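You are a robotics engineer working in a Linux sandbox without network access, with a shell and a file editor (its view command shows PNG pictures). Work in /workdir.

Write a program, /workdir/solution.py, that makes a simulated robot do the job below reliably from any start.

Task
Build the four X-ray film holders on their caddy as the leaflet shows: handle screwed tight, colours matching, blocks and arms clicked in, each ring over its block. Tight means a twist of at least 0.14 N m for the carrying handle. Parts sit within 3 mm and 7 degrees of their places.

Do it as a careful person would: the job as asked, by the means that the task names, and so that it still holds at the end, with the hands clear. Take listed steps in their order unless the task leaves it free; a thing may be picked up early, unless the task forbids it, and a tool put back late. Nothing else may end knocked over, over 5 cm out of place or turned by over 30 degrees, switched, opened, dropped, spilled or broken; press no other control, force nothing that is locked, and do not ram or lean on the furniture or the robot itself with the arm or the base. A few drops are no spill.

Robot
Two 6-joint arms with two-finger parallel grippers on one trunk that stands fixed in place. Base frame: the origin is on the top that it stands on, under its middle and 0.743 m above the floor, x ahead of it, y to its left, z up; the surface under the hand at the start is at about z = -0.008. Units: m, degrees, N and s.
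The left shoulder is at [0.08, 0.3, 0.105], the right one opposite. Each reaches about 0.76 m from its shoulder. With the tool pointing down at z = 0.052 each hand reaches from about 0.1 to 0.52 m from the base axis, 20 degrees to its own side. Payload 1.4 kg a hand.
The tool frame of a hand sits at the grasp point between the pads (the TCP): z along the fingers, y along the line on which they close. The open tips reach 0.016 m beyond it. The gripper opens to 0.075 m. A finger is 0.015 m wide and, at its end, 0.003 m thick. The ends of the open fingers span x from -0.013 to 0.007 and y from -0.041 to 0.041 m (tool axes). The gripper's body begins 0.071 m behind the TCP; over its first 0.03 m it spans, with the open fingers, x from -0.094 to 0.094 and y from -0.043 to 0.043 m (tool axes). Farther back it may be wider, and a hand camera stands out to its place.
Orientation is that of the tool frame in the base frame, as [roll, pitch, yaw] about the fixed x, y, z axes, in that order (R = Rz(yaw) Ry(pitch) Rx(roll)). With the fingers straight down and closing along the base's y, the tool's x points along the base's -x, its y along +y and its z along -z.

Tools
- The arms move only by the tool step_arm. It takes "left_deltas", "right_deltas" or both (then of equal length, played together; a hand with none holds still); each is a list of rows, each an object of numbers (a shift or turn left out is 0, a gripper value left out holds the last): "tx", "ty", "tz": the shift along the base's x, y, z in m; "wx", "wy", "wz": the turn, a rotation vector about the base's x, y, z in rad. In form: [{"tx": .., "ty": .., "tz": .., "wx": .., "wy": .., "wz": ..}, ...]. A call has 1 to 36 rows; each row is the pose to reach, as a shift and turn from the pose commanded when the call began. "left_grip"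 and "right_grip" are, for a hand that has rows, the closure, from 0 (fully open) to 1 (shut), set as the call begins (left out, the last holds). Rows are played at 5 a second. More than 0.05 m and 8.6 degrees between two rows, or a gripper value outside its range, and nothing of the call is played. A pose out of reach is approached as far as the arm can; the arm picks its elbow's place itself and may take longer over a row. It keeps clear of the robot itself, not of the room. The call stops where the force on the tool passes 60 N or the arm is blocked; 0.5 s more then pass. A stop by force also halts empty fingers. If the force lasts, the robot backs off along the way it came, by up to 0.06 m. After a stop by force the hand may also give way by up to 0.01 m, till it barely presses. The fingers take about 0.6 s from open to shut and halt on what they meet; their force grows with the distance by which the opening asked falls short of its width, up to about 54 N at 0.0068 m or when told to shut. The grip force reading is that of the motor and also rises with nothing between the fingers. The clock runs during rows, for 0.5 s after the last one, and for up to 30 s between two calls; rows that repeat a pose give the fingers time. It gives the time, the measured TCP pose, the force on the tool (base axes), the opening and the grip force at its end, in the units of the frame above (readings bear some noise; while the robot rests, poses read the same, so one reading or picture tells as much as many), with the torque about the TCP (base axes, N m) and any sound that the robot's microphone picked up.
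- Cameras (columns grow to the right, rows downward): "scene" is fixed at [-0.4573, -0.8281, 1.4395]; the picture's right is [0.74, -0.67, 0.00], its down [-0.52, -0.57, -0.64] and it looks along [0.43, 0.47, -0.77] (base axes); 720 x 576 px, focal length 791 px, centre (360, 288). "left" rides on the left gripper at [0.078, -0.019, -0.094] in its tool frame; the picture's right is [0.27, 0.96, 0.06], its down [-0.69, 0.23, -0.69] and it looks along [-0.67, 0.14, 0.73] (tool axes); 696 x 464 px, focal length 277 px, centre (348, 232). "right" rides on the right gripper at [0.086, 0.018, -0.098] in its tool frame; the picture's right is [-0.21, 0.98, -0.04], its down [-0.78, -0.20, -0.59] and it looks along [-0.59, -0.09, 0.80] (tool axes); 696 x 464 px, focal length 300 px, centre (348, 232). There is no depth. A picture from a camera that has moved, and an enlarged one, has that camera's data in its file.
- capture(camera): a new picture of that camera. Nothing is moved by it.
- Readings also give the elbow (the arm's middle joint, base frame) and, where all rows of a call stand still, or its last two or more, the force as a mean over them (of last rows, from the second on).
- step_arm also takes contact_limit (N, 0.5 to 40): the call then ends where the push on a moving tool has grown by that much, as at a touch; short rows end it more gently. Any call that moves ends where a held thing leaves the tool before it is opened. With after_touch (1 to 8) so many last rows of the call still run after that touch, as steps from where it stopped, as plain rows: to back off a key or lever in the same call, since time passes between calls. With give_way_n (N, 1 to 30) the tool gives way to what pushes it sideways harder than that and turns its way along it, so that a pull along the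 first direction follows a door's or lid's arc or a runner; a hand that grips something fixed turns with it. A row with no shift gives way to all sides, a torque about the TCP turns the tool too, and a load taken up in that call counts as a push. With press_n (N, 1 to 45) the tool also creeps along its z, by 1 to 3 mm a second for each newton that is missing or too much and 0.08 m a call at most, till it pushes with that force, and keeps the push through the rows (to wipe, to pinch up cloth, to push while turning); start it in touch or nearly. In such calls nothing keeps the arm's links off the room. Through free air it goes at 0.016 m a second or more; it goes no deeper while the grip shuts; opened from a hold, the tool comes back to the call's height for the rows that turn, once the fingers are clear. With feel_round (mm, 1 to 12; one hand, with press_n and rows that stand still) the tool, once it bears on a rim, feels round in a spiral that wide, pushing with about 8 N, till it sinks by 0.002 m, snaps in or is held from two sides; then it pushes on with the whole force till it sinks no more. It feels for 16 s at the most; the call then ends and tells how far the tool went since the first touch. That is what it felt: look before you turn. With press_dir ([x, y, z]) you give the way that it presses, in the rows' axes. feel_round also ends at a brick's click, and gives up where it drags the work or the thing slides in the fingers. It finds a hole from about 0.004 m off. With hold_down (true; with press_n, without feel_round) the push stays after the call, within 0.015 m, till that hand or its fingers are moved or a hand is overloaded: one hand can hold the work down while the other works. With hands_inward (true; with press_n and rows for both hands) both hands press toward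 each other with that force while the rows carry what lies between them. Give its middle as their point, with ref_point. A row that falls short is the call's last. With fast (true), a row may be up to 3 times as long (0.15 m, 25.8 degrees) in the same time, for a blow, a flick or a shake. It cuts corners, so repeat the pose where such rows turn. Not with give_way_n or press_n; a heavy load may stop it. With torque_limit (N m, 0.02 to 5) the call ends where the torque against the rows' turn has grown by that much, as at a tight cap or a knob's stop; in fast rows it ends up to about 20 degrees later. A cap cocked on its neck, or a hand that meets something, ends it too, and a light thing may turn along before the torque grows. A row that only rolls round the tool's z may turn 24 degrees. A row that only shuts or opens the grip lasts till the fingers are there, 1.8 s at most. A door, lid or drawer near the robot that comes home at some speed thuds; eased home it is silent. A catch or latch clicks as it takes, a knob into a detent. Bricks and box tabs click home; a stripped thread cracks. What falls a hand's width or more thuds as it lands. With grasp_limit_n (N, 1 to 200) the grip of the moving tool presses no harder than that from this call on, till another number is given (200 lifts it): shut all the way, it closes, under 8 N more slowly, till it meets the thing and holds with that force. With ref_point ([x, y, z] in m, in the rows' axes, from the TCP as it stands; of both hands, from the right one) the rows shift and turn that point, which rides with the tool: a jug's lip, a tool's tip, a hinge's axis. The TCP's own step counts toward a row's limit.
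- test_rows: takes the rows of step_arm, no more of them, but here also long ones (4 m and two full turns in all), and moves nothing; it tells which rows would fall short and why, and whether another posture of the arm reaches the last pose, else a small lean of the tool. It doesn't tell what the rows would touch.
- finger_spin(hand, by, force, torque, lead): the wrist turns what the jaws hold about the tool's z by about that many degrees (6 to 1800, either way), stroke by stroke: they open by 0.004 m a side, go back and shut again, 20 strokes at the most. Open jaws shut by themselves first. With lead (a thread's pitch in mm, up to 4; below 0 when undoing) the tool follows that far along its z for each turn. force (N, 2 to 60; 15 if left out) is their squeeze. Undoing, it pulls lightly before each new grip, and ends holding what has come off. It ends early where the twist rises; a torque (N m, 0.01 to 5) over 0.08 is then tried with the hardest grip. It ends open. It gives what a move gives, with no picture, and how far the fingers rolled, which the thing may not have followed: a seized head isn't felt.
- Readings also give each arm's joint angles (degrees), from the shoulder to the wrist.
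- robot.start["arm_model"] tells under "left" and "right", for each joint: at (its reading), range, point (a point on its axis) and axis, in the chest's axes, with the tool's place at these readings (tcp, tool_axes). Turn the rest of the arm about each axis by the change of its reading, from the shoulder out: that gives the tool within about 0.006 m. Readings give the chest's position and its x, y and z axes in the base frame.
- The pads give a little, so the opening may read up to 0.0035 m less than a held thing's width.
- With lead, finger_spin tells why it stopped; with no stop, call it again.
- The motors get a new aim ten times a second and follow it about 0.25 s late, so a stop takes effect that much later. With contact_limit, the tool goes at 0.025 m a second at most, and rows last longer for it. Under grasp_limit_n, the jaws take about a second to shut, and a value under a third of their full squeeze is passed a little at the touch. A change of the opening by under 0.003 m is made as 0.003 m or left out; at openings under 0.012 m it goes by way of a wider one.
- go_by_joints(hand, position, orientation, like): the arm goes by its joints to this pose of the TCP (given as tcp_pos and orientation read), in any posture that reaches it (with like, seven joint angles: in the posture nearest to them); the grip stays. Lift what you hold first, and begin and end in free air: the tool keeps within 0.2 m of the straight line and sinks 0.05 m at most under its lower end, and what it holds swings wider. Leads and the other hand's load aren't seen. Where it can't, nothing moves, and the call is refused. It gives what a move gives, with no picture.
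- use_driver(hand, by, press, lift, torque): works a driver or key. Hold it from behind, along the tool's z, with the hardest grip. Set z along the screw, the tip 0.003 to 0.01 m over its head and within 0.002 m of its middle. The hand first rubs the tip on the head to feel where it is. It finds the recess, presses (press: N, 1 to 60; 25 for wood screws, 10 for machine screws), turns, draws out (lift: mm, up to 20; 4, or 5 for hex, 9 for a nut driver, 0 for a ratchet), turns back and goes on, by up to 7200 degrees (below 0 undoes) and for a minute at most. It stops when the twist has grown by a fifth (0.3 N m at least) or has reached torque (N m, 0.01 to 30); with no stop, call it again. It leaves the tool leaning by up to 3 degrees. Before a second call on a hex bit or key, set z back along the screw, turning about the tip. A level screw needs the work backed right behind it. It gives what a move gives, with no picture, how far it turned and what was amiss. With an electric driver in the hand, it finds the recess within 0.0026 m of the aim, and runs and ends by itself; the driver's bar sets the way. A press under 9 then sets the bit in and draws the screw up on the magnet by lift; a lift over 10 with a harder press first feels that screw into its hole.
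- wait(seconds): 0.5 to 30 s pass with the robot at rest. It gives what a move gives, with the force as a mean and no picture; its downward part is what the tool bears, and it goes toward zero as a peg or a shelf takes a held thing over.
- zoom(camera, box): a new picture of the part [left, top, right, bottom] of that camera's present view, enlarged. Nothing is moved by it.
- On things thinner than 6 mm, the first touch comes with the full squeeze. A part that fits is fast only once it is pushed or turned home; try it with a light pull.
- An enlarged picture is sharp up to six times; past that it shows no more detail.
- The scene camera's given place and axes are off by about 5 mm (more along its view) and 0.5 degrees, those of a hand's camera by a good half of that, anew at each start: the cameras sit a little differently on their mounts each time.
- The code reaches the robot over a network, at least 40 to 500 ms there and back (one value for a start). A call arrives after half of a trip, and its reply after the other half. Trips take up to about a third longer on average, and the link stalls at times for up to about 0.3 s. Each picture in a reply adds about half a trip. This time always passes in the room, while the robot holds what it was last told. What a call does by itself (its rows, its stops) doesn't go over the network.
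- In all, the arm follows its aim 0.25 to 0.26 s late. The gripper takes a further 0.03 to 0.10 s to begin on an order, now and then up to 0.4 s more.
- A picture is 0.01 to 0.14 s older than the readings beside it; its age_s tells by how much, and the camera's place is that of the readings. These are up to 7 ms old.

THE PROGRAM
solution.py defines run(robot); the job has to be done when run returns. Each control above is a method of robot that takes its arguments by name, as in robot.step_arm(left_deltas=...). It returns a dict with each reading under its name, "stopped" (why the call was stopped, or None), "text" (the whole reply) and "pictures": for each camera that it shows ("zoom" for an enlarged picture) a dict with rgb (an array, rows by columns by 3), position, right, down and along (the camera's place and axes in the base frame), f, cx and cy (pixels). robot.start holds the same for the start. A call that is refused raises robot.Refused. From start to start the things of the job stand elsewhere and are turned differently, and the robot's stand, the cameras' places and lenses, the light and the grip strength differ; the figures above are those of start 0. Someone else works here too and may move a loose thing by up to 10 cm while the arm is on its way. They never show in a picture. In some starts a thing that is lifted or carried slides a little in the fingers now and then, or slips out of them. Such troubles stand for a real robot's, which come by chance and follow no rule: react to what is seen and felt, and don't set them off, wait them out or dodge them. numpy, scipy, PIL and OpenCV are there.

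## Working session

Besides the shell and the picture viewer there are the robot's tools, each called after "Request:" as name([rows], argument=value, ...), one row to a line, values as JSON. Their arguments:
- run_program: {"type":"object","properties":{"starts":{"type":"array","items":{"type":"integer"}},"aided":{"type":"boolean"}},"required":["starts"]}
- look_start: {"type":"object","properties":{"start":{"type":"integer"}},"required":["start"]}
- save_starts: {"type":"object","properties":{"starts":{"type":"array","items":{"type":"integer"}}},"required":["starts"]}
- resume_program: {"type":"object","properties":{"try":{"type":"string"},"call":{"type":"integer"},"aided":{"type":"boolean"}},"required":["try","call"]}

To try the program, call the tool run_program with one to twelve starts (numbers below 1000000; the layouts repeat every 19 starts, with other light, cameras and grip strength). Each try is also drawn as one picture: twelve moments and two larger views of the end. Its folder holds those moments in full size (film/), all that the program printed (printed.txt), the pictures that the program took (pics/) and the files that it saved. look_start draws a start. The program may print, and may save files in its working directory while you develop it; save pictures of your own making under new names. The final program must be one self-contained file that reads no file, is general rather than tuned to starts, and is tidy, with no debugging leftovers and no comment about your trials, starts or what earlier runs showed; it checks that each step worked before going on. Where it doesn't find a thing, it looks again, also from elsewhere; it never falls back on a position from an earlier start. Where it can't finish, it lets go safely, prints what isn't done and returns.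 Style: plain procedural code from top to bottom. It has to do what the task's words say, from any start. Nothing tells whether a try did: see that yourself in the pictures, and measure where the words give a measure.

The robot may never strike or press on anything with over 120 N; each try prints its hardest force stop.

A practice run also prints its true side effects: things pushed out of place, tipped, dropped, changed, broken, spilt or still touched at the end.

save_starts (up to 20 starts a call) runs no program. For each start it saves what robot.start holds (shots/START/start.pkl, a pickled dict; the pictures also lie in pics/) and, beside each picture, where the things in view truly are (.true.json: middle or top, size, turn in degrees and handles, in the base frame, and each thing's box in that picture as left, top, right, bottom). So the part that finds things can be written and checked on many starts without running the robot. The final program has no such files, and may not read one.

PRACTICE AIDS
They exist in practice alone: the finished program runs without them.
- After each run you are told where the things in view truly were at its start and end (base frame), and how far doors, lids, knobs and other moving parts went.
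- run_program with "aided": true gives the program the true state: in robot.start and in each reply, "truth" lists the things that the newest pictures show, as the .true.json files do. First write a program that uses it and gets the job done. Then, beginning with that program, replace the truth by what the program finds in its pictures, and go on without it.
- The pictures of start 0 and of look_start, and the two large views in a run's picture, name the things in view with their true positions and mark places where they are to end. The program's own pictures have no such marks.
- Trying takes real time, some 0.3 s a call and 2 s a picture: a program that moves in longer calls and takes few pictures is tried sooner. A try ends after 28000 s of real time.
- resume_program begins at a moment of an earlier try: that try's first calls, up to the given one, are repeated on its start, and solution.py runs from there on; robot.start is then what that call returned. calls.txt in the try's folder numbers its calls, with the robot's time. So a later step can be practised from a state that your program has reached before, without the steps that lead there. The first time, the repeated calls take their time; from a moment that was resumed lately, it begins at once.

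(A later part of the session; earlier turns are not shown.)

Request:
run_program(starts=[74,36,14,22,25,1,200,67,24,55,8,12], aided=true)

```text
start 74: the program ran to its end; ended at 1499 s after 747 calls; force stops 0; side effects: none; picture: runs/043_start74/film.png
truly, at the start (base frame, m): blue aiming ring middle [0.397, 0.539, 0.006], turned 28.0 degrees; yellow aiming ring middle [0.296, -0.178, 0.01], turned -131.0 degrees; red aiming ring middle [0.228, 0.534, 0.008], turned 115.0 degrees; green aiming ring middle [0.227, -0.234, 0.01], turned 80.0 degrees; carrying handle middle [0.381, 0.288, 0.065], turned 168.0 degrees; blue bite block middle [0.18, 0.307, 0.011], turned -67.0 degrees; blue aiming arm middle [0.47, 0.431, 0.008], turned -15.0 degrees; yellow bite block middle [0.473, -0.136, 0.018], turned -61.0 degrees; yellow aiming arm middle [0.48, -0.228, 0.008], turned 162.0 degrees; red bite block middle [0.246, 0.397, 0.019], turned 32.0 degrees; red aiming arm middle [0.318, 0.44, 0.011], turned 178.0 degrees; green aiming arm middle [0.398, -0.205, 0.011], turned -165.0 degrees; holder caddy middle [0.329, 0.164, 0.016], turned -90.0 degrees; film holder work board middle [0.329, 0.138, 0.007], turned -90.0 degrees; leaflet middle [0.59, 0.143, 0.129], turned -91.0 degrees; gum mask middle [0.422, 0.442, -0.231], turned -90.0 degrees
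truly, at the end (base frame, m): blue aiming ring middle [0.373, 0.224, 0.098], turned 90.0 degrees; yellow aiming ring middle [0.373, 0.103, 0.098], turned -89.0 degrees; red aiming ring middle [0.286, 0.224, 0.098], turned 90.0 degrees; green aiming ring middle [0.286, 0.103, 0.098], turned -90.0 degrees; carrying handle middle [0.33, 0.163, 0.078], turned -46.0 degrees; blue bite block middle [0.374, 0.214, 0.032], turned -90.0 degrees; blue aiming arm middle [0.374, 0.24, 0.085], turned -90.0 degrees; yellow bite block middle [0.373, 0.112, 0.032], turned -91.0 degrees; yellow aiming arm middle [0.374, 0.087, 0.085], turned -89.0 degrees; red bite block middle [0.286, 0.215, 0.032], turned -90.0 degrees; red aiming arm middle [0.286, 0.24, 0.085], turned -90.0 degrees; green bite block middle [0.286, 0.112, 0.032], turned -90.0 degrees; green aiming arm middle [0.286, 0.087, 0.085], turned -90.0 degrees; holder caddy middle [0.33, 0.163, 0.016], turned -90.0 degrees; film holder work board middle [0.329, 0.138, 0.007], turned -90.0 degrees; leaflet middle [0.59, 0.143, 0.129], turned -91.0 degrees

start 36: the program ran to its end; ended at 1206 s after 619 calls; force stops 0; side effects: none; picture: runs/043_start36/film.png
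truly, at the start (base frame, m): blue aiming ring middle [0.397, 0.539, 0.006], turned 28.0 degrees; yellow aiming ring middle [0.296, -0.178, 0.01], turned -131.0 degrees; red aiming ring middle [0.228, 0.534, 0.008], turned 115.0 degrees; green aiming ring middle [0.227, -0.234, 0.01], turned 80.0 degrees; carrying handle middle [0.381, 0.288, 0.065], turned 168.0 degrees; blue bite block middle [0.18, 0.307, 0.011], turned -67.0 degrees; blue aiming arm middle [0.471, 0.431, 0.008], turned -16.0 degrees; yellow bite block middle [0.473, -0.136, 0.018], turned -61.0 degrees; yellow aiming arm middle [0.48, -0.228, 0.008], turned 162.0 degrees; red bite block middle [0.246, 0.397, 0.019], turned 32.0 degrees; red aiming arm middle [0.318, 0.44, 0.011], turned 178.0 degrees; green bite block middle [0.171, 0.005, 0.015], turned -72.0 degrees; green aiming arm middle [0.398, -0.205, 0.011], turned -165.0 degrees; holder caddy middle [0.329, 0.164, 0.016], turned -90.0 degrees; film holder work board middle [0.329, 0.138, 0.007], turned -90.0 degrees; leaflet middle [0.59, 0.143, 0.129], turned -91.0 degrees
truly, at the end (base frame, m): blue aiming ring middle [0.373, 0.223, 0.098], turned 89.0 degrees; yellow aiming ring middle [0.371, 0.102, 0.098], turned -91.0 degrees; red aiming ring middle [0.285, 0.225, 0.098], turned 89.0 degrees; green aiming ring middle [0.284, 0.104, 0.098], turned -90.0 degrees; carrying handle middle [0.328, 0.164, 0.078], turned 38.0 degrees; blue bite block middle [0.373, 0.214, 0.032], turned -90.0 degrees; blue aiming arm middle [0.373, 0.239, 0.085], turned -91.0 degrees; yellow bite block middle [0.371, 0.112, 0.032], turned -91.0 degrees; yellow aiming arm middle [0.371, 0.086, 0.085], turned -91.0 degrees; red bite block middle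 [0.285, 0.215, 0.032], turned -91.0 degrees; red aiming arm middle [0.286, 0.241, 0.085], turned -91.0 degrees; green bite block middle [0.284, 0.113, 0.032], turned -91.0 degrees; green aiming arm middle [0.284, 0.088, 0.085], turned -90.0 degrees; holder caddy middle [0.328, 0.164, 0.016], turned -91.0 degrees; leaflet middle [0.59, 0.143, 0.129], turned -91.0 degrees; film holder work board middle [0.329, 0.138, 0.007], turned -90.0 degrees

start 14: the program ran to its end; ended at 1528 s after 652 calls; force stops 0; side effects: none; picture: runs/043_start14/film.png
truly, at the start (base frame, m): blue aiming ring middle [0.425, 0.431, 0.006], turned 158.0 degrees; yellow aiming ring middle [0.443, -0.314, 0.007], turned -93.0 degrees; red aiming ring middle [0.242, 0.356, 0.009], turned 179.0 degrees; green aiming ring middle [0.192, -0.341, 0.009], turned 179.0 degrees; carrying handle middle [0.354, 0.217, 0.066], turned 68.0 degrees; blue bite block middle [0.179, 0.192, 0.014], turned 33.0 degrees; blue aiming arm middle [0.4, 0.277, 0.056], turned -2.0 degrees; yellow bite block middle [0.371, -0.282, 0.018], turned 89.0 degrees; yellow aiming arm middle [0.314, -0.291, 0.01], turned 171.0 degrees; red bite block middle [0.163, 0.253, 0.018], turned 90.0 degrees; red aiming arm middle [0.301, 0.275, 0.01], turned 31.0 degrees; green bite block middle [0.216, -0.204, 0.018], turned 54.0 degrees; green aiming arm middle [0.287, -0.212, 0.01], turned -27.0 degrees; holder caddy middle [0.298, 0.06, 0.015], turned -92.0 degrees; film holder work board middle [0.297, 0.033, 0.006], turned -92.0 degrees; leaflet middle [0.557, 0.016, 0.128], turned -92.0 degrees
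truly, at the end (base frame, m): blue aiming ring middle [0.344, 0.121, 0.1], turned 88.0 degrees; yellow aiming ring middle [0.34, -0.003, 0.1], turned -92.0 degrees; red aiming ring middle [0.254, 0.124, 0.1], turned 89.0 degrees; green aiming ring middle [0.251, -0.001, 0.1], turned -91.0 degrees; carrying handle middle [0.297, 0.06, 0.079], turned -127.0 degrees; blue bite block middle [0.344, 0.112, 0.032], turned -91.0 degrees; blue aiming arm middle [0.345, 0.138, 0.086], turned -92.0 degrees; yellow bite block middle [0.341, 0.006, 0.032], turned -92.0 degrees; yellow aiming arm middle [0.34, -0.02, 0.086], turned -92.0 degrees; red bite block middle [0.254, 0.114, 0.032], turned -92.0 degrees; red aiming arm middle [0.255, 0.14, 0.086], turned -91.0 degrees; green bite block middle [0.251, 0.009, 0.032], turned -92.0 degrees; green aiming arm middle [0.251, -0.017, 0.086], turned -91.0 degrees; holder caddy middle [0.297, 0.06, 0.015], turned -92.0 degrees

start 22: the program ran to its end; ended at 1337 s after 798 calls; force stops 0; side effects: the hand isn't clear of xr arm green; picture: runs/043_start22/film.png
truly, at the start (base frame, m): blue aiming ring middle [0.351, 0.321, 0.007], turned -96.0 degrees; yellow aiming ring middle [0.399, -0.394, 0.007], turned 78.0 degrees; red aiming ring middle [0.132, 0.17, -0.001], turned 21.0 degrees; green aiming ring middle [0.251, -0.444, 0.004], turned -169.0 degrees; carrying handle middle [0.448, 0.112, 0.064], turned -46.0 degrees; blue bite block middle [0.166, 0.26, 0.004], turned -121.0 degrees; blue aiming arm middle [0.537, 0.318, 0.004], turned 71.0 degrees; yellow bite block middle [0.323, -0.289, 0.016], turned 144.0 degrees; yellow aiming arm middle [0.481, -0.338, 0.005], turned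 -31.0 degrees; red bite block middle [0.243, -0.275, 0.016], turned 90.0 degrees; red aiming arm middle [0.417, 0.239, 0.007], turned -106.0 degrees; green bite block middle [0.24, 0.07, 0.016], turned -166.0 degrees; green aiming arm middle [0.367, -0.295, 0.006], turned 117.0 degrees; film holder work board middle [0.36, -0.045, 0.004], turned -95.0 degrees; holder caddy middle [0.362, -0.018, 0.013], turned -95.0 degrees; leaflet middle [0.613, -0.069, 0.125], turned -95.0 degrees
truly, at the end (base frame, m): blue aiming ring middle [0.351, 0.321, 0.007], turned -96.0 degrees; yellow aiming ring middle [0.399, -0.394, 0.007], turned 78.0 degrees; red aiming ring middle [0.132, 0.17, -0.001], turned 21.0 degrees; green aiming ring middle [0.251, -0.445, 0.004], turned -169.0 degrees; carrying handle middle [0.362, -0.018, 0.078], turned 144.0 degrees; blue bite block middle [0.413, 0.03, 0.029], turned -96.0 degrees; blue aiming arm middle [0.416, 0.056, 0.084], turned -96.0 degrees; yellow bite block middle [0.402, -0.076, 0.029], turned -96.0 degrees; yellow aiming arm middle [0.4, -0.102, 0.084], turned -96.0 degrees; red bite block middle [0.322, 0.039, 0.029], turned -96.0 degrees; red aiming arm middle [0.417, 0.24, 0.007], turned -106.0 degrees; green bite block middle [0.312, -0.067, 0.029], turned -96.0 degrees; green aiming arm middle [0.113, -0.121, -0.001], turned -75.0 degrees; film holder work board middle [0.36, -0.045, 0.004], turned -95.0 degrees; holder caddy middle [0.362, -0.018, 0.013], turned -96.0 degrees
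CRASH

start 25: the program ran to its end; ended at 1229 s after 619 calls; force stops 0; side effects: none; picture: runs/043_start25/film.png
truly, at the start (base frame, m): blue aiming ring middle [0.364, 0.456, 0.003], turned 76.0 degrees; yellow aiming ring middle [0.376, -0.275, 0.006], turned -50.0 degrees; red aiming ring middle [0.209, 0.442, 0.003], turned -63.0 degrees; green aiming ring middle [0.23, -0.305, 0.006], turned 140.0 degrees; carrying handle middle [0.375, 0.205, 0.062], turned 155.0 degrees; blue bite block middle [0.183, 0.336, 0.011], turned 44.0 degrees; blue aiming arm middle [0.272, 0.419, 0.002], turned -135.0 degrees; yellow bite block middle [0.525, -0.211, 0.011], turned -118.0 degrees; yellow aiming arm middle [0.368, -0.349, -0.002], turned -115.0 degrees; red aiming arm middle [0.29, 0.264, 0.006], turned 121.0 degrees; green bite block middle [0.133, -0.133, 0.007], turned 10.0 degrees; green aiming arm middle [0.501, -0.353, -0.002], turned 78.0 degrees; holder caddy middle [0.344, 0.071, 0.011], turned -86.0 degrees; film holder work board middle [0.346, 0.044, 0.002], turned -86.0 degrees; leaflet middle [0.608, 0.048, 0.124], turned -85.0 degrees; jaw work board middle [0.351, 0.045, -0.231], turned -86.0 degrees
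truly, at the end (base frame, m): blue aiming ring middle [0.384, 0.135, 0.096], turned 94.0 degrees; yellow aiming ring middle [0.392, 0.011, 0.096], turned -86.0 degrees; red aiming ring middle [0.295, 0.129, 0.096], turned 94.0 degrees; green aiming ring middle [0.303, 0.005, 0.096], turned -87.0 degrees; carrying handle middle [0.344, 0.07, 0.076], turned 59.0 degrees; blue bite block middle [0.385, 0.126, 0.028], turned -86.0 degrees; blue aiming arm middle [0.383, 0.152, 0.082], turned -86.0 degrees; yellow bite block middle [0.392, 0.021, 0.028], turned -87.0 degrees; yellow aiming arm middle [0.393, -0.005, 0.082], turned -86.0 degrees; red bite block middle [0.296, 0.12, 0.028], turned -86.0 degrees; red aiming arm middle [0.294, 0.146, 0.082], turned -86.0 degrees; green bite block middle [0.302, 0.015, 0.028], turned -86.0 degrees; green aiming arm middle [0.304, -0.011, 0.082], turned -87.0 degrees; holder caddy middle [0.344, 0.07, 0.011], turned -86.0 degrees

start 1: the program ran to its end; ended at 1394 s after 743 calls; force stops 0; side effects: none; picture: runs/043_start1/film.png
truly, at the start (base frame, m): blue aiming ring middle [0.518, 0.293, 0.005], turned 174.0 degrees; yellow aiming ring middle [0.371, -0.449, 0.001], turned -174.0 degrees; red aiming ring middle [0.151, -0.4, 0.002], turned -175.0 degrees; green aiming ring middle [0.281, 0.299, 0.005], turned 164.0 degrees; carrying handle middle [0.402, 0.107, 0.06], turned -148.0 degrees; blue bite block middle [0.169, 0.09, 0.002], turned 47.0 degrees; blue aiming arm middle [0.351, 0.205, 0.005], turned -1.0 degrees; yellow bite block middle [0.474, -0.382, 0.006], turned 82.0 degrees; yellow aiming arm middle [0.379, -0.368, 0.005], turned 32.0 degrees; red bite block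 middle [0.161, 0.182, 0.006], turned 176.0 degrees; red aiming arm middle [0.455, 0.218, 0.005], turned -11.0 degrees; green bite block middle [0.215, -0.211, 0.013], turned -102.0 degrees; green aiming arm middle [0.308, -0.185, 0.005], turned -126.0 degrees; leaflet middle [0.603, -0.112, 0.124], turned -99.0 degrees; film holder work board middle [0.348, -0.042, 0.002], turned -97.0 degrees; holder caddy middle [0.351, -0.016, 0.011], turned -97.0 degrees
truly, at the end (base frame, m): blue aiming ring middle [0.402, 0.04, 0.093], turned 83.0 degrees; yellow aiming ring middle [0.388, -0.081, 0.093], turned -97.0 degrees; red aiming ring middle [0.315, 0.049, 0.093], turned 84.0 degrees; green aiming ring middle [0.302, -0.071, 0.093], turned -97.0 degrees; carrying handle middle [0.352, -0.016, 0.073], turned 102.0 degrees; blue bite block middle [0.401, 0.03, 0.026], turned -96.0 degrees; blue aiming arm middle [0.404, 0.055, 0.08], turned -97.0 degrees; yellow bite block middle [0.39, -0.072, 0.026], turned -97.0 degrees; yellow aiming arm middle [0.386, -0.097, 0.08], turned -97.0 degrees; red bite block middle [0.314, 0.04, 0.026], turned -96.0 degrees; red aiming arm middle [0.317, 0.065, 0.08], turned -96.0 degrees; green bite block middle [0.302, -0.062, 0.026], turned -97.0 degrees; green aiming arm middle [0.299, -0.087, 0.08], turned -97.0 degrees; leaflet middle [0.603, -0.112, 0.124], turned -99.0 degrees

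start 200: the program ran to its end; ended at 1334 s after 645 calls; force stops 0; side effects: none; picture: runs/043_start200/film.png
truly, at the start (base frame, m): blue aiming ring middle [0.192, -0.249, 0.006], turned 166.0 degrees; yellow aiming ring middle [0.357, -0.29, 0.006], turned 54.0 degrees; red aiming ring middle [0.251, 0.391, 0.006], turned 81.0 degrees; green aiming ring middle [0.38, 0.446, 0.006], turned 120.0 degrees; carrying handle middle [0.418, 0.231, 0.062], turned -75.0 degrees; blue bite block middle [0.207, 0.309, 0.002], turned 113.0 degrees; blue aiming arm middle [0.486, 0.336, 0.006], turned -131.0 degrees; yellow bite block middle [0.3, -0.157, 0.014], turned 175.0 degrees; yellow aiming arm middle [0.457, -0.238, 0.004], turned -122.0 degrees; red bite block middle [0.254, 0.216, 0.014], turned -8.0 degrees; red aiming arm middle [0.335, 0.347, 0.006], turned -86.0 degrees; green bite block middle [0.105, -0.022, 0.007], turned 108.0 degrees; green aiming arm middle [0.446, -0.313, -0.002], turned -95.0 degrees; holder caddy middle [0.356, 0.104, 0.011], turned -96.0 degrees; film holder work board middle [0.354, 0.078, 0.002], turned -96.0 degrees; goods tray middle [0.32, -0.271, -0.12], turned -96.0 degrees
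truly, at the end (base frame, m): blue aiming ring middle [0.408, 0.16, 0.095], turned 83.0 degrees; yellow aiming ring middle [0.394, 0.037, 0.095], turned -92.0 degrees; red aiming ring middle [0.319, 0.17, 0.095], turned 84.0 degrees; green aiming ring middle [0.305, 0.047, 0.095], turned -95.0 degrees; carrying handle middle [0.356, 0.104, 0.075], turned 52.0 degrees; blue bite block middle [0.407, 0.151, 0.028], turned -96.0 degrees; blue aiming arm middle [0.409, 0.177, 0.082], turned -97.0 degrees; yellow bite block middle [0.395, 0.047, 0.028], turned -97.0 degrees; yellow aiming arm middle [0.393, 0.021, 0.082], turned -92.0 degrees; red bite block middle [0.318, 0.161, 0.028], turned -95.0 degrees; red aiming arm middle [0.32, 0.186, 0.082], turned -96.0 degrees; green bite block middle [0.306, 0.057, 0.028], turned -96.0 degrees; green aiming arm middle [0.304, 0.031, 0.082], turned -95.0 degrees; holder caddy middle [0.356, 0.104, 0.011], turned -96.0 degrees; film holder work board middle [0.354, 0.078, 0.002], turned -96.0 degrees; goods tray middle [0.32, -0.271, -0.12], turned -96.0 degrees

start 67: the program ran to its end; ended at 1335 s after 673 calls; force stops 0; side effects: none; picture: runs/043_start67/film.png
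truly, at the start (base frame, m): yellow aiming ring middle [0.357, -0.29, 0.006], turned 54.0 degrees; red aiming ring middle [0.251, 0.391, 0.006], turned 81.0 degrees; green aiming ring middle [0.38, 0.446, 0.006], turned 120.0 degrees; carrying handle middle [0.418, 0.231, 0.062], turned -75.0 degrees; blue bite block middle [0.215, 0.311, 0.006], turned 119.0 degrees; blue aiming arm middle [0.487, 0.336, 0.006], turned -130.0 degrees; yellow bite block middle [0.3, -0.157, 0.014], turned 175.0 degrees; yellow aiming arm middle [0.458, -0.237, 0.004], turned -123.0 degrees; red bite block middle [0.254, 0.216, 0.014], turned -8.0 degrees; red aiming arm middle [0.335, 0.347, 0.006], turned -86.0 degrees; green aiming arm middle [0.446, -0.315, -0.002], turned -99.0 degrees; holder caddy middle [0.356, 0.104, 0.011], turned -96.0 degrees; film holder work board middle [0.354, 0.078, 0.002], turned -96.0 degrees; leaflet middle [0.613, 0.04, 0.124], turned -96.0 degrees; gum mask middle [0.481, 0.373, -0.236], turned -96.0 degrees; jaw work board middle [0.359, 0.077, -0.231], turned -96.0 degrees
truly, at the end (base frame, m): blue aiming ring middle [0.407, 0.161, 0.095], turned 84.0 degrees; yellow aiming ring middle [0.394, 0.038, 0.095], turned -97.0 degrees; red aiming ring middle [0.319, 0.17, 0.095], turned 84.0 degrees; green aiming ring middle [0.305, 0.047, 0.095], turned -96.0 degrees; carrying handle middle [0.356, 0.104, 0.075], turned 55.0 degrees; blue bite block middle [0.406, 0.151, 0.028], turned -96.0 degrees; blue aiming arm middle [0.409, 0.177, 0.082], turned -96.0 degrees; yellow bite block middle [0.395, 0.047, 0.028], turned -97.0 degrees; yellow aiming arm middle [0.392, 0.021, 0.082], turned -97.0 degrees; red bite block middle [0.318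, 0.161, 0.028], turned -96.0 degrees; red aiming arm middle [0.32, 0.187, 0.082], turned -96.0 degrees; green bite block middle [0.306, 0.057, 0.028], turned -96.0 degrees; green aiming arm middle [0.304, 0.031, 0.082], turned -96.0 degrees; holder caddy middle [0.356, 0.104, 0.011], turned -96.0 degrees; film holder work board middle [0.354, 0.078, 0.002], turned -96.0 degrees

start 24: the program ran to its end; ended at 1639 s after 787 calls; force stops 0; side effects: none; picture: runs/043_start24/film.png
truly, at the start (base frame, m): blue aiming ring middle [0.374, 0.466, 0.005], turned 58.0 degrees; yellow aiming ring middle [0.403, -0.318, 0.005], turned -104.0 degrees; red aiming ring middle [0.173, 0.41, 0.005], turned 7.0 degrees; green aiming ring middle [0.241, -0.365, 0.002], turned 109.0 degrees; carrying handle middle [0.36, 0.23, 0.064], turned -149.0 degrees; blue aiming arm middle [0.405, 0.342, 0.005], turned -153.0 degrees; yellow bite block middle [0.183, -0.113, 0.014], turned 42.0 degrees; yellow aiming arm middle [0.438, -0.197, 0.005], turned -34.0 degrees; red bite block middle [0.123, 0.117, 0.011], turned -75.0 degrees; red aiming arm middle [0.248, 0.229, 0.005], turned 85.0 degrees; green aiming arm middle [0.279, -0.048, 0.005], turned -121.0 degrees; holder caddy middle [0.29, 0.095, 0.011], turned -86.0 degrees; leaflet middle [0.546, 0.085, 0.123], turned -86.0 degrees; film holder work board middle [0.292, 0.067, 0.002], turned -86.0 degrees
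truly, at the end (base frame, m): blue aiming ring middle [0.332, 0.162, 0.099], turned 94.0 degrees; yellow aiming ring middle [0.341, 0.033, 0.099], turned -88.0 degrees; red aiming ring middle [0.239, 0.156, 0.099], turned 94.0 degrees; green aiming ring middle [0.248, 0.027, 0.099], turned -87.0 degrees; carrying handle middle [0.29, 0.094, 0.078], turned 64.0 degrees; blue bite block middle [0.333, 0.152, 0.028], turned -86.0 degrees; blue aiming arm middle [0.331, 0.179, 0.085], turned -86.0 degrees; yellow bite block middle [0.34, 0.043, 0.028], turned -86.0 degrees; yellow aiming arm middle [0.341, 0.016, 0.085], turned -88.0 degrees; red bite block middle [0.239, 0.146, 0.028], turned -86.0 degrees; red aiming arm middle [0.238, 0.173, 0.085], turned -86.0 degrees; green bite block middle [0.247, 0.037, 0.028], turned -86.0 degrees; green aiming arm middle [0.249, 0.01, 0.085], turned -87.0 degrees; leaflet middle [0.546, 0.085, 0.123], turned -86.0 degrees; holder caddy middle [0.29, 0.094, 0.011], turned -86.0 degrees

start 55: the program ran to its end; ended at 1479 s after 738 calls; force stops 0; side effects: none; picture: runs/043_start55/film.png
truly, at the start (base frame, m): blue aiming ring middle [0.397, 0.539, 0.006], turned 28.0 degrees; yellow aiming ring middle [0.296, -0.178, 0.01], turned -131.0 degrees; green aiming ring middle [0.227, -0.234, 0.01], turned 80.0 degrees; carrying handle middle [0.381, 0.288, 0.065], turned 168.0 degrees; blue bite block middle [0.18, 0.307, 0.011], turned -67.0 degrees; blue aiming arm middle [0.471, 0.43, 0.008], turned -14.0 degrees; yellow bite block middle [0.473, -0.136, 0.018], turned -61.0 degrees; yellow aiming arm middle [0.481, -0.228, 0.008], turned 162.0 degrees; red bite block middle [0.246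, 0.397, 0.019], turned 32.0 degrees; red aiming arm middle [0.318, 0.44, 0.011], turned 178.0 degrees; green bite block middle [0.171, 0.005, 0.015], turned -72.0 degrees; green aiming arm middle [0.398, -0.205, 0.011], turned -165.0 degrees; holder caddy middle [0.329, 0.164, 0.016], turned -90.0 degrees; film holder work board middle [0.329, 0.138, 0.007], turned -90.0 degrees; leaflet middle [0.59, 0.143, 0.129], turned -91.0 degrees
truly, at the end (base frame, m): blue aiming ring middle [0.373, 0.224, 0.098], turned 90.0 degrees; yellow aiming ring middle [0.373, 0.103, 0.098], turned -91.0 degrees; red aiming ring middle [0.285, 0.224, 0.098], turned 90.0 degrees; green aiming ring middle [0.286, 0.103, 0.098], turned -89.0 degrees; carrying handle middle [0.329, 0.164, 0.078], turned -90.0 degrees; blue bite block middle [0.373, 0.215, 0.032], turned -90.0 degrees; blue aiming arm middle [0.373, 0.24, 0.085], turned -90.0 degrees; yellow bite block middle [0.373, 0.113, 0.032], turned -90.0 degrees; yellow aiming arm middle [0.373, 0.087, 0.085], turned -91.0 degrees; red bite block middle [0.285, 0.215, 0.032], turned -90.0 degrees; red aiming arm middle [0.285, 0.24, 0.085], turned -90.0 degrees; green bite block middle [0.285, 0.113, 0.032], turned -90.0 degrees; green aiming arm middle [0.286, 0.087, 0.085], turned -89.0 degrees; holder caddy middle [0.329, 0.164, 0.016], turned -90.0 degrees; leaflet middle [0.59, 0.143, 0.129], turned -91.0 degrees; film holder work board middle [0.329, 0.138, 0.007], turned -90.0 degrees

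start 8: the program ran to its end; ended at 1593 s after 688 calls; force stops 0; side effects: none; picture: runs/043_start8/film.png
truly, at the start (base frame, m): blue aiming ring middle [0.451, 0.451, 0.011], turned -40.0 degrees; yellow aiming ring middle [0.489, -0.224, 0.011], turned -88.0 degrees; red aiming ring middle [0.232, 0.432, 0.011], turned 25.0 degrees; green aiming ring middle [0.249, -0.258, 0.011], turned -180.0 degrees; carrying handle middle [0.409, 0.285, 0.068], turned -126.0 degrees; blue bite block middle [0.288, 0.334, 0.016], turned 119.0 degrees; blue aiming arm middle [0.336, 0.501, 0.009], turned -102.0 degrees; yellow bite block middle [0.261, -0.113, 0.02], turned -75.0 degrees; yellow aiming arm middle [0.536, -0.132, 0.008], turned 164.0 degrees; red bite block middle [0.147, 0.227, 0.012], turned 58.0 degrees; red aiming arm middle [0.338, 0.362, 0.011], turned 15.0 degrees; green bite block middle [0.367, -0.252, 0.02], turned 79.0 degrees; green aiming arm middle [0.42, -0.149, 0.058], turned -87.0 degrees; holder caddy middle [0.36, 0.135, 0.017], turned -87.0 degrees; film holder work board middle [0.362, 0.108, 0.008], turned -87.0 degrees; leaflet middle [0.616, 0.123, 0.129], turned -87.0 degrees
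truly, at the end (base frame, m): blue aiming ring middle [0.401, 0.2, 0.102], turned 93.0 degrees; yellow aiming ring middle [0.408, 0.074, 0.102], turned -87.0 degrees; red aiming ring middle [0.311, 0.195, 0.102], turned 94.0 degrees; green aiming ring middle [0.318, 0.069, 0.102], turned -88.0 degrees; carrying handle middle [0.36, 0.135, 0.082], turned 41.0 degrees; blue bite block middle [0.402, 0.19, 0.034], turned -87.0 degrees; blue aiming arm middle [0.4, 0.216, 0.089], turned -87.0 degrees; yellow bite block middle [0.408, 0.084, 0.034], turned -87.0 degrees; yellow aiming arm middle [0.409, 0.058, 0.089], turned -87.0 degrees; red bite block middle [0.311, 0.185, 0.034], turned -87.0 degrees; red aiming arm middle [0.31, 0.211, 0.089], turned -86.0 degrees; green bite block middle [0.317, 0.079, 0.034], turned -87.0 degrees; green aiming arm middle [0.319, 0.053, 0.089], turned -88.0 degrees; holder caddy middle [0.36, 0.135, 0.017], turned -87.0 degrees; film holder work board middle [0.362, 0.108, 0.008], turned -87.0 degrees; leaflet middle [0.616, 0.123, 0.129], turned -87.0 degrees

start 12: the program ran to its end; ended at 1436 s after 666 calls; force stops 0; side effects: none; picture: runs/043_start12/film.png
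truly, at the start (base frame, m): blue aiming ring middle [0.485, 0.294, 0.006], turned -1.0 degrees; yellow aiming ring middle [0.473, -0.379, 0.004], turned -149.0 degrees; red aiming ring middle [0.181, 0.311, 0.005], turned 6.0 degrees; green aiming ring middle [0.223, -0.466, -0.001], turned 98.0 degrees; carrying handle middle [0.369, 0.134, 0.062], turned -81.0 degrees; blue bite block middle [0.18, 0.019, 0.008], turned -83.0 degrees; blue aiming arm middle [0.375, 0.362, 0.002], turned 44.0 degrees; yellow bite block middle [0.269, -0.244, 0.015], turned -45.0 degrees; yellow aiming arm middle [0.285, -0.281, 0.007], turned -165.0 degrees; red bite block middle [0.171, 0.136, 0.012], turned 136.0 degrees; red aiming arm middle [0.31, 0.204, 0.007], turned 164.0 degrees; green bite block middle [0.205, -0.187, 0.015], turned -110.0 degrees; green aiming arm middle [0.371, -0.257, 0.044], turned 130.0 degrees; film holder work board middle [0.325, -0.045, 0.004], turned -93.0 degrees; holder caddy middle [0.326, -0.018, 0.013], turned -93.0 degrees; leaflet middle [0.59, -0.039, 0.125], turned -92.0 degrees
truly, at the end (base frame, m): blue aiming ring middle [0.372, 0.042, 0.096], turned 88.0 degrees; yellow aiming ring middle [0.367, -0.081, 0.096], turned -92.0 degrees; red aiming ring middle [0.283, 0.045, 0.096], turned 88.0 degrees; green aiming ring middle [0.278, -0.077, 0.096], turned -92.0 degrees; carrying handle middle [0.325, -0.018, 0.076], turned -106.0 degrees; blue bite block middle [0.371, 0.032, 0.029], turned -92.0 degrees; blue aiming arm middle [0.372, 0.058, 0.082], turned -92.0 degrees; yellow bite block middle [0.367, -0.071, 0.029], turned -93.0 degrees; yellow aiming arm middle [0.366, -0.097, 0.082], turned -92.0 degrees; red bite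 block middle [0.283, 0.036, 0.029], turned -91.0 degrees; red aiming arm middle [0.284, 0.062, 0.082], turned -92.0 degrees; green bite block middle [0.279, -0.068, 0.029], turned -92.0 degrees; green aiming arm middle [0.278, -0.093, 0.082], turned -92.0 degrees
```

```bash
cd /workdir/dev && cp /tmp/final_040.py ../solution.py; ./chk 043; ./sb 043
```

```text
043_start1 snaps 8 plans 22 setbacks 0 last: 1575 1303 702 begin red ring
043_start12 snaps 8 plans 22 setbacks 2 last: 1589 1378 639 begin red ring
043_start14 snaps 8 plans 23 setbacks 1 last: 1730 1476 628 begin red ring
043_start200 snaps 8 plans 21 setbacks 0 last: 1640 1292 623 begin red ring
043_start22 snaps 6 plans 24 setbacks 11 last: 1464 1143 707 begin green arm
043_start24 snaps 8 plans 27 setbacks 7 last: 1803 1527 733 begin red ring
043_start25 snaps 8 plans 23 setbacks 4 last: 1392 1178 595 begin red ring
043_start36 snaps 8 plans 24 setbacks 3 last: 1370 1161 595 begin red ring
043_start55 snaps 8 plans 23 setbacks 1 last: 1716 1431 714 begin red ring
043_start67 snaps 8 plans 22 setbacks 2 last: 1603 1294 650 begin red ring
043_start74 snaps 8 plans 28 setbacks 2 last: 1764 1452 721 begin red ring
043_start8 snaps 8 plans 25 setbacks 3 last: 1841 1539 662 begin red ring
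# 043_start1 1677 1390 742 
 tight 1462 0.6 @187
 The handle is screwed tight. @191
 !! {'stopped': 'stopped in row 7 (right hand): arm was blocked; commanded pose is now @221
 !! {'stopped in row 7 (right hand)': 'arm was blocked; commanded pose is now measured @221
# 043_start12 1652 1431 665 
 missing ['green ring'] @120
 tight 1117 0.55 @186
 The handle is screwed tight. @190
 S:green block lies otherwise than it did @192
 S:yellow arm lies otherwise than it did @329
# 043_start14 1775 1524 651 
 tight 1237 0.45 @152
 The handle is screwed tight. @156
 !! row 5 (row 5: arm would meet robot's body; short by 0.006 m and 0.0 degrees) @587
 S:right arm did not get where it was sent @588
# 043_start200 1683 1330 644 
 tight 1290 0.56 @149
 The handle is screwed tight. @153
 !! {'stopped': 'stopped in row 7 (right hand): arm was blocked; commanded pose is now @204
 !! {'stopped in row 7 (right hand)': 'arm was blocked; commanded pose is now measured @204
 !! {'stopped': 'stopped in row 7 (right hand): arm was blocked; commanded pose is now @229
 !! {'stopped in row 7 (right hand)': 'arm was blocked; commanded pose is now measured @229
# 043_start22 
 tight 1230 0.7 @397
 The handle is screwed tight. @401
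 !! {'stopped': 'stopped in row 7 (right hand): arm was blocked; commanded pose is now @482
 !! {'stopped in row 7 (right hand)': 'arm was blocked; commanded pose is now measured @482
 !! row 3 (row 3: arm would meet robot's body; short by 0.006 m and 1.0 degrees) @493
 S:left arm did not get where it was sent @494
 !! row 2 (row 2: arm would meet robot's body; short by 0.007 m and 0.0 degrees) @498
 S:left arm did not get where it was sent @499
 S:blue block lies otherwise than it did @536
 !! row 4 (row 4: arm would meet robot's body; short by 0.004 m and 0.0 degrees) @728
 S:right arm did not get where it was sent @729
 !! row 3 (row 3: arm would meet robot's body; short by 0.003 m and 0.0 degrees) @734
 S:right arm did not get where it was sent @735
 !! row 3 (row 3: arm would meet robot's body; short by 0.004 m and 0.0 degrees) @740
 S:right arm did not get where it was sent @741
 !! row 2 (row 2: arm would meet robot's body; short by 0.004 m and 0.0 degrees) @761
 S:right arm did not get where it was sent @762
 !! row 2 (row 2: arm would meet robot's body; short by 0.003 m and 0.0 degrees) @769
 S:right arm did not get where it was sent @770
 !! row 3 (row 3: arm would meet robot's body; short by 0.004 m and 0.0 degrees) @776
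 S:right arm did not get where it was sent @777
 !! row 1 (row 1: arm would meet robot's body; short by 0.004 m and 0.0 degrees) @787
 S:right arm did not get where it was sent @788
 !! row 2 (row 2: arm would meet robot's body; short by 0.004 m and 0.0 degrees) @797
 S:right arm did not get where it was sent @798
 len(same)>7 or same[-1]-same[0]>450: raise RuntimeError('dev stop') @if
 dev stop @RuntimeError:
# 043_start24 1923 1636 786 
 tight 1328 0.64 @152
 The handle is screwed tight. @156
 S:caddy is not where it was @219,346
 S:yellow arm lies otherwise than it did @360
 S:caddy is not where it was @622,694
 S:green ring lies otherwise than it did @710
 S:caddy is not where it was @748
# 043_start25 1444 1225 618 
 tight 1237 0.76 @159
 The handle is screwed tight. @163
 S:yellow block is not in fingers as it should be @223
 !! row 1 (row 1: arm would meet robot's body; short by 0.004 m and 0.0 degrees) @257
 S:left arm did not get where it was sent @258
 !! row 3 (row 3: arm would meet robot's body; short by 0.005 m and 0.0 degrees) @263
 S:left arm did not get where it was sent @264
 S:yellow ring is not where it was @511
# 043_start36 1413 1204 618 
 tight 1538 0.49 @152
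 The handle is screwed tight. @156
 !! row 26 (row 26: arm would meet robot's body; short by 0.023 m and 5.0 degrees) @180
 S:left arm did not get where it was sent @181
 !! row 1 (row 1: arm would meet robot's body; short by 0.006 m and 1.0 degrees) @182
 S:left arm did not get where it was sent @183
 S:blue block lies otherwise than it did @280
# 043_start55 1757 1477 737 
 missing ['blue ring'] @121
 S:handle lies otherwise than it did @124
 tight 1485 0.49 @188
 The handle is screwed tight. @192
# 043_start67 1651 1332 672 
 tight 1290 0.41 @180
 The handle is screwed tight. @184
 S:green block is not where it was @186
 S:red block lies otherwise than it did @219
# 043_start74 1808 1497 746 
 tight 1440 0.52 @140
 The handle is screwed tight. @144
 S:blue block lies otherwise than it did @271,289
 !! row 1 (row 1: arm would meet robot's body; short by 0.003 m and 1.0 degrees) @629
# 043_start8 1892 1590 687 
 tight 1178 0.41 @153
 The handle is screwed tight. @157
 S:red block lies otherwise than it did @203,206
 S:blue block lies otherwise than it did @292
```

```bash
cd /workdir/dev && ./lg 043_start22 707 800 | cut -c1-170; cat src/40_room.py
```

```text
707 The blue arm has clicked in.
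707 begin green arm
707 plan right w5 lean +15>+15 tbl(14,-9,t0) [1.1 9.1|1.1 0.5]
710 fit ['green arm'] 0.97 0.00 [ 339.38 -327.12 8.4 ] up [-0.07 1. -0. ]
710 seen [-3.81 0.98 -1.42 -1.28 -4.81 5.98] open 13.9 13.8
711 line [-0. 0.07 0.32] [-0.51 0.18 0.75 -0.68 0.61 0.33] [ 1.11 -1.6 -2.85 4.45 -1.7 -1.69]
712 down [-1.04 -0.1 5.42 -0.08 -0.17 -0.09]
713 down [-0.72 -0.37 1.9 -0.09 -0.08 -0.13]
714 down [-0.72 -0.37 1.8 -0.09 -0.07 -0.14]
715 shut [-0.32 -0.37 1.79 -0.1 -0.22 -0.11] open 3.8 4.8
718 hand [-0.22 -0.13 0.2 -0.02 -0.18 -0.03] 0.95 6
719 line [-0.78 -0.54 -0.26] [-0.76 0.53 0.34 -0.4 0.8 -0.72] [ 1.06 -1.95 -3.13 5.08 -1.69 1.66]
720 put [ 0.13 -0.22 1.02 0.08 -0.18 -0.1 ]
723 plan right w11 lean +42>-52 stand 2 [1.1 4.2|0.5 0.5]
725 fit ['green arm'] 0.98 0.00 [147.93 -93.84 1.7 ] up [-0.08 1. 0. ]
725 seen [ 2.39 -0.86 1.45 3. 5.15 -0.23] open 19.7 19.6
726 line [-0.31 -1.4 -1.41] [-0.82 0.1 0.36 -0.66 0.77 -0.09] [ 0.91 -2.14 -3.42 5.43 -1.66 -1.93]
727 line [-0.12 1.14 -0.1 ] [-0.83 0.13 0.34 -0.25 0.81 0.02] [ 0.91 -2.14 -3.42 5.43 -1.66 -1.93]
728 !! row 4 (row 4: the arm would meet the robot's body; short by 0.004 m and 0.0 degrees)
729 sync right
729 SETBACK the right arm did not get where it was sent
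730 plan right w11 lean +37>-52 stand 2 [2.7 4.2|0.5 0.5]
732 fit ['green arm'] 0.91 0.00 [147.3 -93.73 1.44] up [-0.08 1. 0. ]
732 seen [-0.52 0.03 0.78 0.01 -0.01 0.13] open 19.7 19.6
733 line [ 0.62 -1.02 -0.75] [-0.12 0.34 0.44 -0.53 0.45 0.31] [ 0.91 -2.15 -3.41 5.43 -1.66 -1.92]
734 !! row 3 (row 3: the arm would meet the robot's body; short by 0.003 m and 0.0 degrees)
735 sync right
735 SETBACK the right arm did not get where it was sent
736 plan right w11 lean +37>-52 stand 2 [3.9 4.2|0.5 0.5]
738 fit ['green arm'] 0.94 0.00 [147.5 -93.8 1.45] up [-0.08 1. 0. ]
738 seen [ 0.15 -0.04 0.77 0.02 -0. -0.05] open 19.7 19.6
739 line [ 0.35 -0.16 -0.15] [-0.14 0.32 0.58 -0.46 0.39 0.52] [ 0.91 -2.15 -3.41 5.44 -1.66 -1.93]
740 !! row 3 (row 3: the arm would meet the robot's body; short by 0.004 m and 0.0 degrees)
741 sync right
741 SETBACK the right arm did not get where it was sent
744 fit ['green arm'] 0.97 0.56 [147.21 -93.67 1.49] up [-0.08 1. 0. ]
746 fit ['green arm'] 0.97 0.00 [146.86 -93.99 1.79] up [-0.08 1. 0. ]
746 sweep right [ 127.04 -123.9 7.82] [60.1 60.1 0. ] [-0.07 0.07 -1. ]
748 line [ 0.16 -0.45 -0.47] [-0.14 0.29 0.5 -0.45 0.29 -0.29] [ 1.06 -1.83 -3.16 4.99 -1.7 1.66]
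755 fit ['green arm'] 0.92 0.44 [147.87 -93.73 1.1 ] up [-0.07 1. 0.01]
757 fit ['green arm'] 0.74 0.00 [146.5 -93.22 -0.5 ] up [-0.07 1. -0. ]
757 plan right w11 lean +37>-52 stand 2 [1.4 4.2|0.5 0.5]
759 fit ['green arm'] 0.98 0.00 [147.62 -94.16 1.25] up [-0.07 1. 0. ]
759 seen [ 1.24 -1.02 0.61 -0.03 0.07 0.13] open 20.0 19.6
760 line [-0.29 0.38 -0.99] [-0.53 0.08 0.45 -0.3 0.57 -0.31] [ 0.91 -2.15 -3.42 5.44 -1.66 -1.92]
761 !! row 2 (row 2: the arm would meet the robot's body; short by 0.004 m and 0.0 degrees)
762 sync right
762 SETBACK the right arm did not get where it was sent
763 plan right w11 lean +37>-52 stand 2 [2.7 4.2|0.5 0.5]
766 fit ['green arm'] 0.91 0.00 [147.61 -93.92 1.6 ] up [-0.07 1. -0. ]
766 seen [-0. 0.23 0.92 0.04 -0.01 0.01] open 20.0 19.6
767 line [-0.05 -1.22 -0.73] [-0.37 0.31 0.48 -0.68 0.45 0.27] [ 0.91 -2.14 -3.42 5.43 -1.66 -1.92]
768 line [0.13 0.25 0.03] [-0.61 0.14 0.53 -0.67 0.76 -0.2 ] [ 0.91 -2.14 -3.42 5.43 -1.66 -1.92]
769 !! row 2 (row 2: the arm would meet the robot's body; short by 0.003 m and 0.0 degrees)
770 sync right
770 SETBACK the right arm did not get where it was sent
771 plan right w11 lean +37>-52 stand 2 [3.9 4.2|0.5 0.5]
774 fit ['green arm'] 0.94 0.00 [147.18 -93.79 1.44] up [-0.08 1. 0. ]
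774 seen [-0.4 0.11 0.8 0.02 0.1 0.03] open 20.0 19.6
775 line [ 0.12 -0.16 -0.7 ] [-0.36 -0.21 0.69 -0.51 0.52 0.21] [ 0.91 -2.15 -3.41 5.43 -1.66 -1.93]
776 !! row 3 (row 3: the arm would meet the robot's body; short by 0.004 m and 0.0 degrees)
777 sync right
777 SETBACK the right arm did not get where it was sent
780 fit ['green arm'] 0.98 0.31 [147.12 -94.06 1.71] up [-0.07 1. 0.01]
783 fit ['green arm'] 0.92 0.00 [146.21 -94.09 2.76] up [-0.07 1. 0.02]
783 sweep right [ 104.11 -162.43 7.16] [42.5 73.61 0. ] [-0.02 0. -1. ]
786 line [-0.15 0.58 0.96] [-0.7 -0.09 1. -0.7 0.65 -0.91] [ 1.04 -1.66 -3.49 5.15 -1.7 1.64]
787 !! row 1 (row 1: the arm would meet the robot's body; short by 0.004 m and 0.0 degrees)
788 sync right
788 SETBACK the right arm did not get where it was sent
791 fit ['green arm'] 0.87 0.41 [147.51 -93.87 1.07] up [-0.07 1. -0.02]
793 fit ['green arm'] 0.88 0.02 [147.37 -94.41 1.75] up [-0.07 1. -0. ]
793 plan right w11 lean +38>-52 stand 2 [1.4 4.2|0.5 0.5]
795 fit ['green arm'] 0.94 0.00 [148.49 -94.25 1.29] up [-0.07 1. -0. ]
795 seen [ 1.06 0.17 0.63 0.46 0.23 -0.11] open 20.0 19.6
796 line [-0.08 -0.74 -0.77] [-0.47 0.19 0.49 -0.54 0.53 0.36] [ 0.91 -2.16 -3.41 5.44 -1.66 -1.92]
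797 !! row 2 (row 2: the arm would meet the robot's body; short by 0.004 m and 0.0 degrees)
798 sync right
798 SETBACK the right arm did not get where it was sent
798 Traceback (most recent call last):
# ---------------------------------------------------------------- the room

FAR = 30 * MM           # gaps are not told apart beyond this
TRAVEL_GAP = 10 * MM


def add_thing(name, body, T, **facts):
    S["things"][name] = dict(name=name, body=body, T=T, **facts)
    return S["things"][name]


def arm_bulk(hand, q=None):
    frames = link_frames(hand, S[hand]["q"] if q is None else q)
    return [(body, frames[k]) for k, body in LINK_BULK.items()]


def standing(skip=()):
    """Body and pose of everything whose place is known."""
    return [(t["body"], t["T"]) for t in S["things"].values() if t["T"] is not None and t["name"] not in skip]


def gaps_to(obstacles, centres, radii):
    """The least gap between each set of balls and the obstacles."""
    least = np.full(len(centres), FAR)
    flat, radii = centres.reshape(-1, 3), np.broadcast_to(radii, centres.shape[:2]).ravel()
    order = np.argsort(flat[:, 2] - radii)
    flat, radii, owner = flat[order], radii[order], order // centres.shape[1]
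    bottoms = flat[:, 2] - radii
    for body, T in obstacles:
        count = np.searchsorted(bottoms, place(T, body["points"])[:, 2].max() + FAR)
        apart = flat[:count] - place(T, body["middle"])
        near = np.flatnonzero(np.einsum("nc,nc->n", apart, apart) < (body["radius"] + radii[:count] + FAR) ** 2)
        if len(near):
            local = place(inv(T), flat[near]).astype(np.float32)
            gap = np.full(len(near), np.inf)
            for low, high in zip(body["low"].astype(np.float32), body["high"].astype(np.float32)):
                out = np.maximum(low - local, local - high)
                beyond = np.maximum(out, 0)
                deepest = np.maximum(np.maximum(out[:, 0], out[:, 1]), out[:, 2])
                gap = np.minimum(gap, np.sqrt(np.einsum("nc,nc->n", beyond, beyond)) + np.minimum(deepest, 0))
            np.minimum.at(least, owner[near], gap - radii[near])
    return least


def tool_balls(hand, opening, load=None):
    """The hand's balls, the larger the farther they lie from the fingertips, and those of a load (body, pose)."""
    balls = hand_balls(hand, opening)
    balls[:, 3] += 0.03 * norm(balls[:, :3] - 0.01 * Z)
    if load is not None:
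        carried = body_balls(load[0])
        balls = np.r_[balls, np.c_[place(load[1], carried[:, :3]), carried[:, 3] + 5 * MM]]
    return balls


def clearance(hand, q, balls, obstacles):
    """For each posture, the least gap between the arm and the obstacles or its own upper arm."""
    if len(q) > 500:
        return np.concatenate([clearance(hand, q[i:i + 500], balls, obstacles) for i in range(0, len(q), 500)])
    frames = link_frames(hand, q)
    parts = [(k, b + [0, 0, 0, 8 * MM]) for k, b in LINK_BALLS.items()] + [(6, balls)]
    centres = np.concatenate([place(frames[k], b[:, :3]) for k, b in parts], 1)
    gaps = gaps_to(obstacles, centres, np.concatenate([b[:, 3] for _, b in parts]))
    by_arm = place(inv(frames[1]) @ frames[6], balls[:, :3])
    by_arm[..., 2] -= np.clip(by_arm[..., 2], 0, UPPER_ARM)
    return np.minimum(gaps, (norm(by_arm) - balls[:, 3]).min(-1, initial=1) - 0.039)


def postures(hand, T):
    """Joint angles for tool poses, and how much room each leaves to the joints' ends and to a straight elbow."""
    q = inverse(hand, T)
    return q, joint_room(hand, q)


def effort(a, b):
    """About the seconds that a move between two postures takes."""
    return norm((a - b) * [2.2, 2.0, 1.6, 1.4, 1.4, 1.3])


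def floor_under(points, skip=()):
    """The height of the table, the board or the caddy under each point."""
    height = np.full(len(points), -1.0)
    for name in {"table", "board", "caddy"} - set(skip):
        body, T = S["things"][name]["body"], S["things"][name]["T"]
        local = place(inv(T), points)[:, :2]
        over = ((local > body["low"][0, :2]) & (local < body["high"][0, :2])).all(1)
        height = np.where(over, np.maximum(height, T[2, 3]), height)
    return height


def route(hand, goal, balls, obstacles):
    """Postures to pass on a clear way to the goal, or None."""
    start = S[hand]["q"]
    ends = np.minimum(clearance(hand, np.array([start, goal]), balls, obstacles) - 1.5 * MM, TRAVEL_GAP)

    def clear(a, b):
        a, b = np.broadcast_arrays(np.atleast_2d(a), np.atleast_2d(b))
        good = np.ones(len(a), bool)
        for spacing in (0.5, 0.07):
            legs = [np.linspace(a[i], b[i], int(effort(a[i], b[i]) / spacing) + 3)[1:-1] for i in np.flatnonzero(good)]
            if legs:
                q, leg = np.concatenate(legs), np.repeat(np.flatnonzero(good), [len(l) for l in legs])
                need = np.minimum(ends[0] + 0.02 * effort(q, start), ends[1] + 0.02 * effort(q, goal))
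                good[leg[clearance(hand, q, balls, obstacles) < np.minimum(need, TRAVEL_GAP + 4 * MM)]] = False
        return good

    if clear(start, goal)[0]:
        return [goal]
    trees = [[[start]], [[goal]]]
    for spread in (0.15, 0.3, 0.15, 0.5, 0.3, 0.7):
        for tree, other in (trees, trees[::-1]):
            stems = [tree[i] for i in DICE.integers(len(tree), size=60)]
            roots = np.array([stem[-1] for stem in stems])
            lifted = inverse(hand, raised(forward(hand, roots), DICE.uniform(0.01, 0.1, 60)))
            lifted = np.where(np.isnan(lifted).any(1, keepdims=True), roots - [0, 0.1, 0.1, 0.15, 0, 0], lifted)
            pull = DICE.uniform(-0.5, 0.8, (60, 1)).clip(0) * (other[0][0] - roots)
            tips = lifted + pull + spread * DICE.uniform(0, 1, (60, 1)) * DICE.normal([0, -0.5, -0.5, -0.5, 0, 0], 1, (60, 6))
            usable = np.flatnonzero(joint_room(hand, tips) > 0)[:30]
            tree += [stems[i] + [tips[i]] for i in usable[clear(roots[usable], tips[usable])]]
        ways = [a + b[::-1] for a in trees[0] for b in trees[1]]
        joints = [(a[-1], b[-1]) for a in trees[0] for b in trees[1]]
        lengths = np.array([effort(np.array(w[1:]), np.array(w[:-1])).sum() + 0.2 * len(w) for w in ways])
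        order = np.argsort(lengths * DICE.uniform(1, 1 + spread, len(ways)))
        for batch in (order[:12], order[12:60]):
            if len(batch):
                open_ways = batch[clear(*np.array([joints[i] for i in batch]).swapaxes(0, 1))]
                if len(open_ways):
                    return ways[min(open_ways, key=lambda i: lengths[i])][1:]
    return None
```

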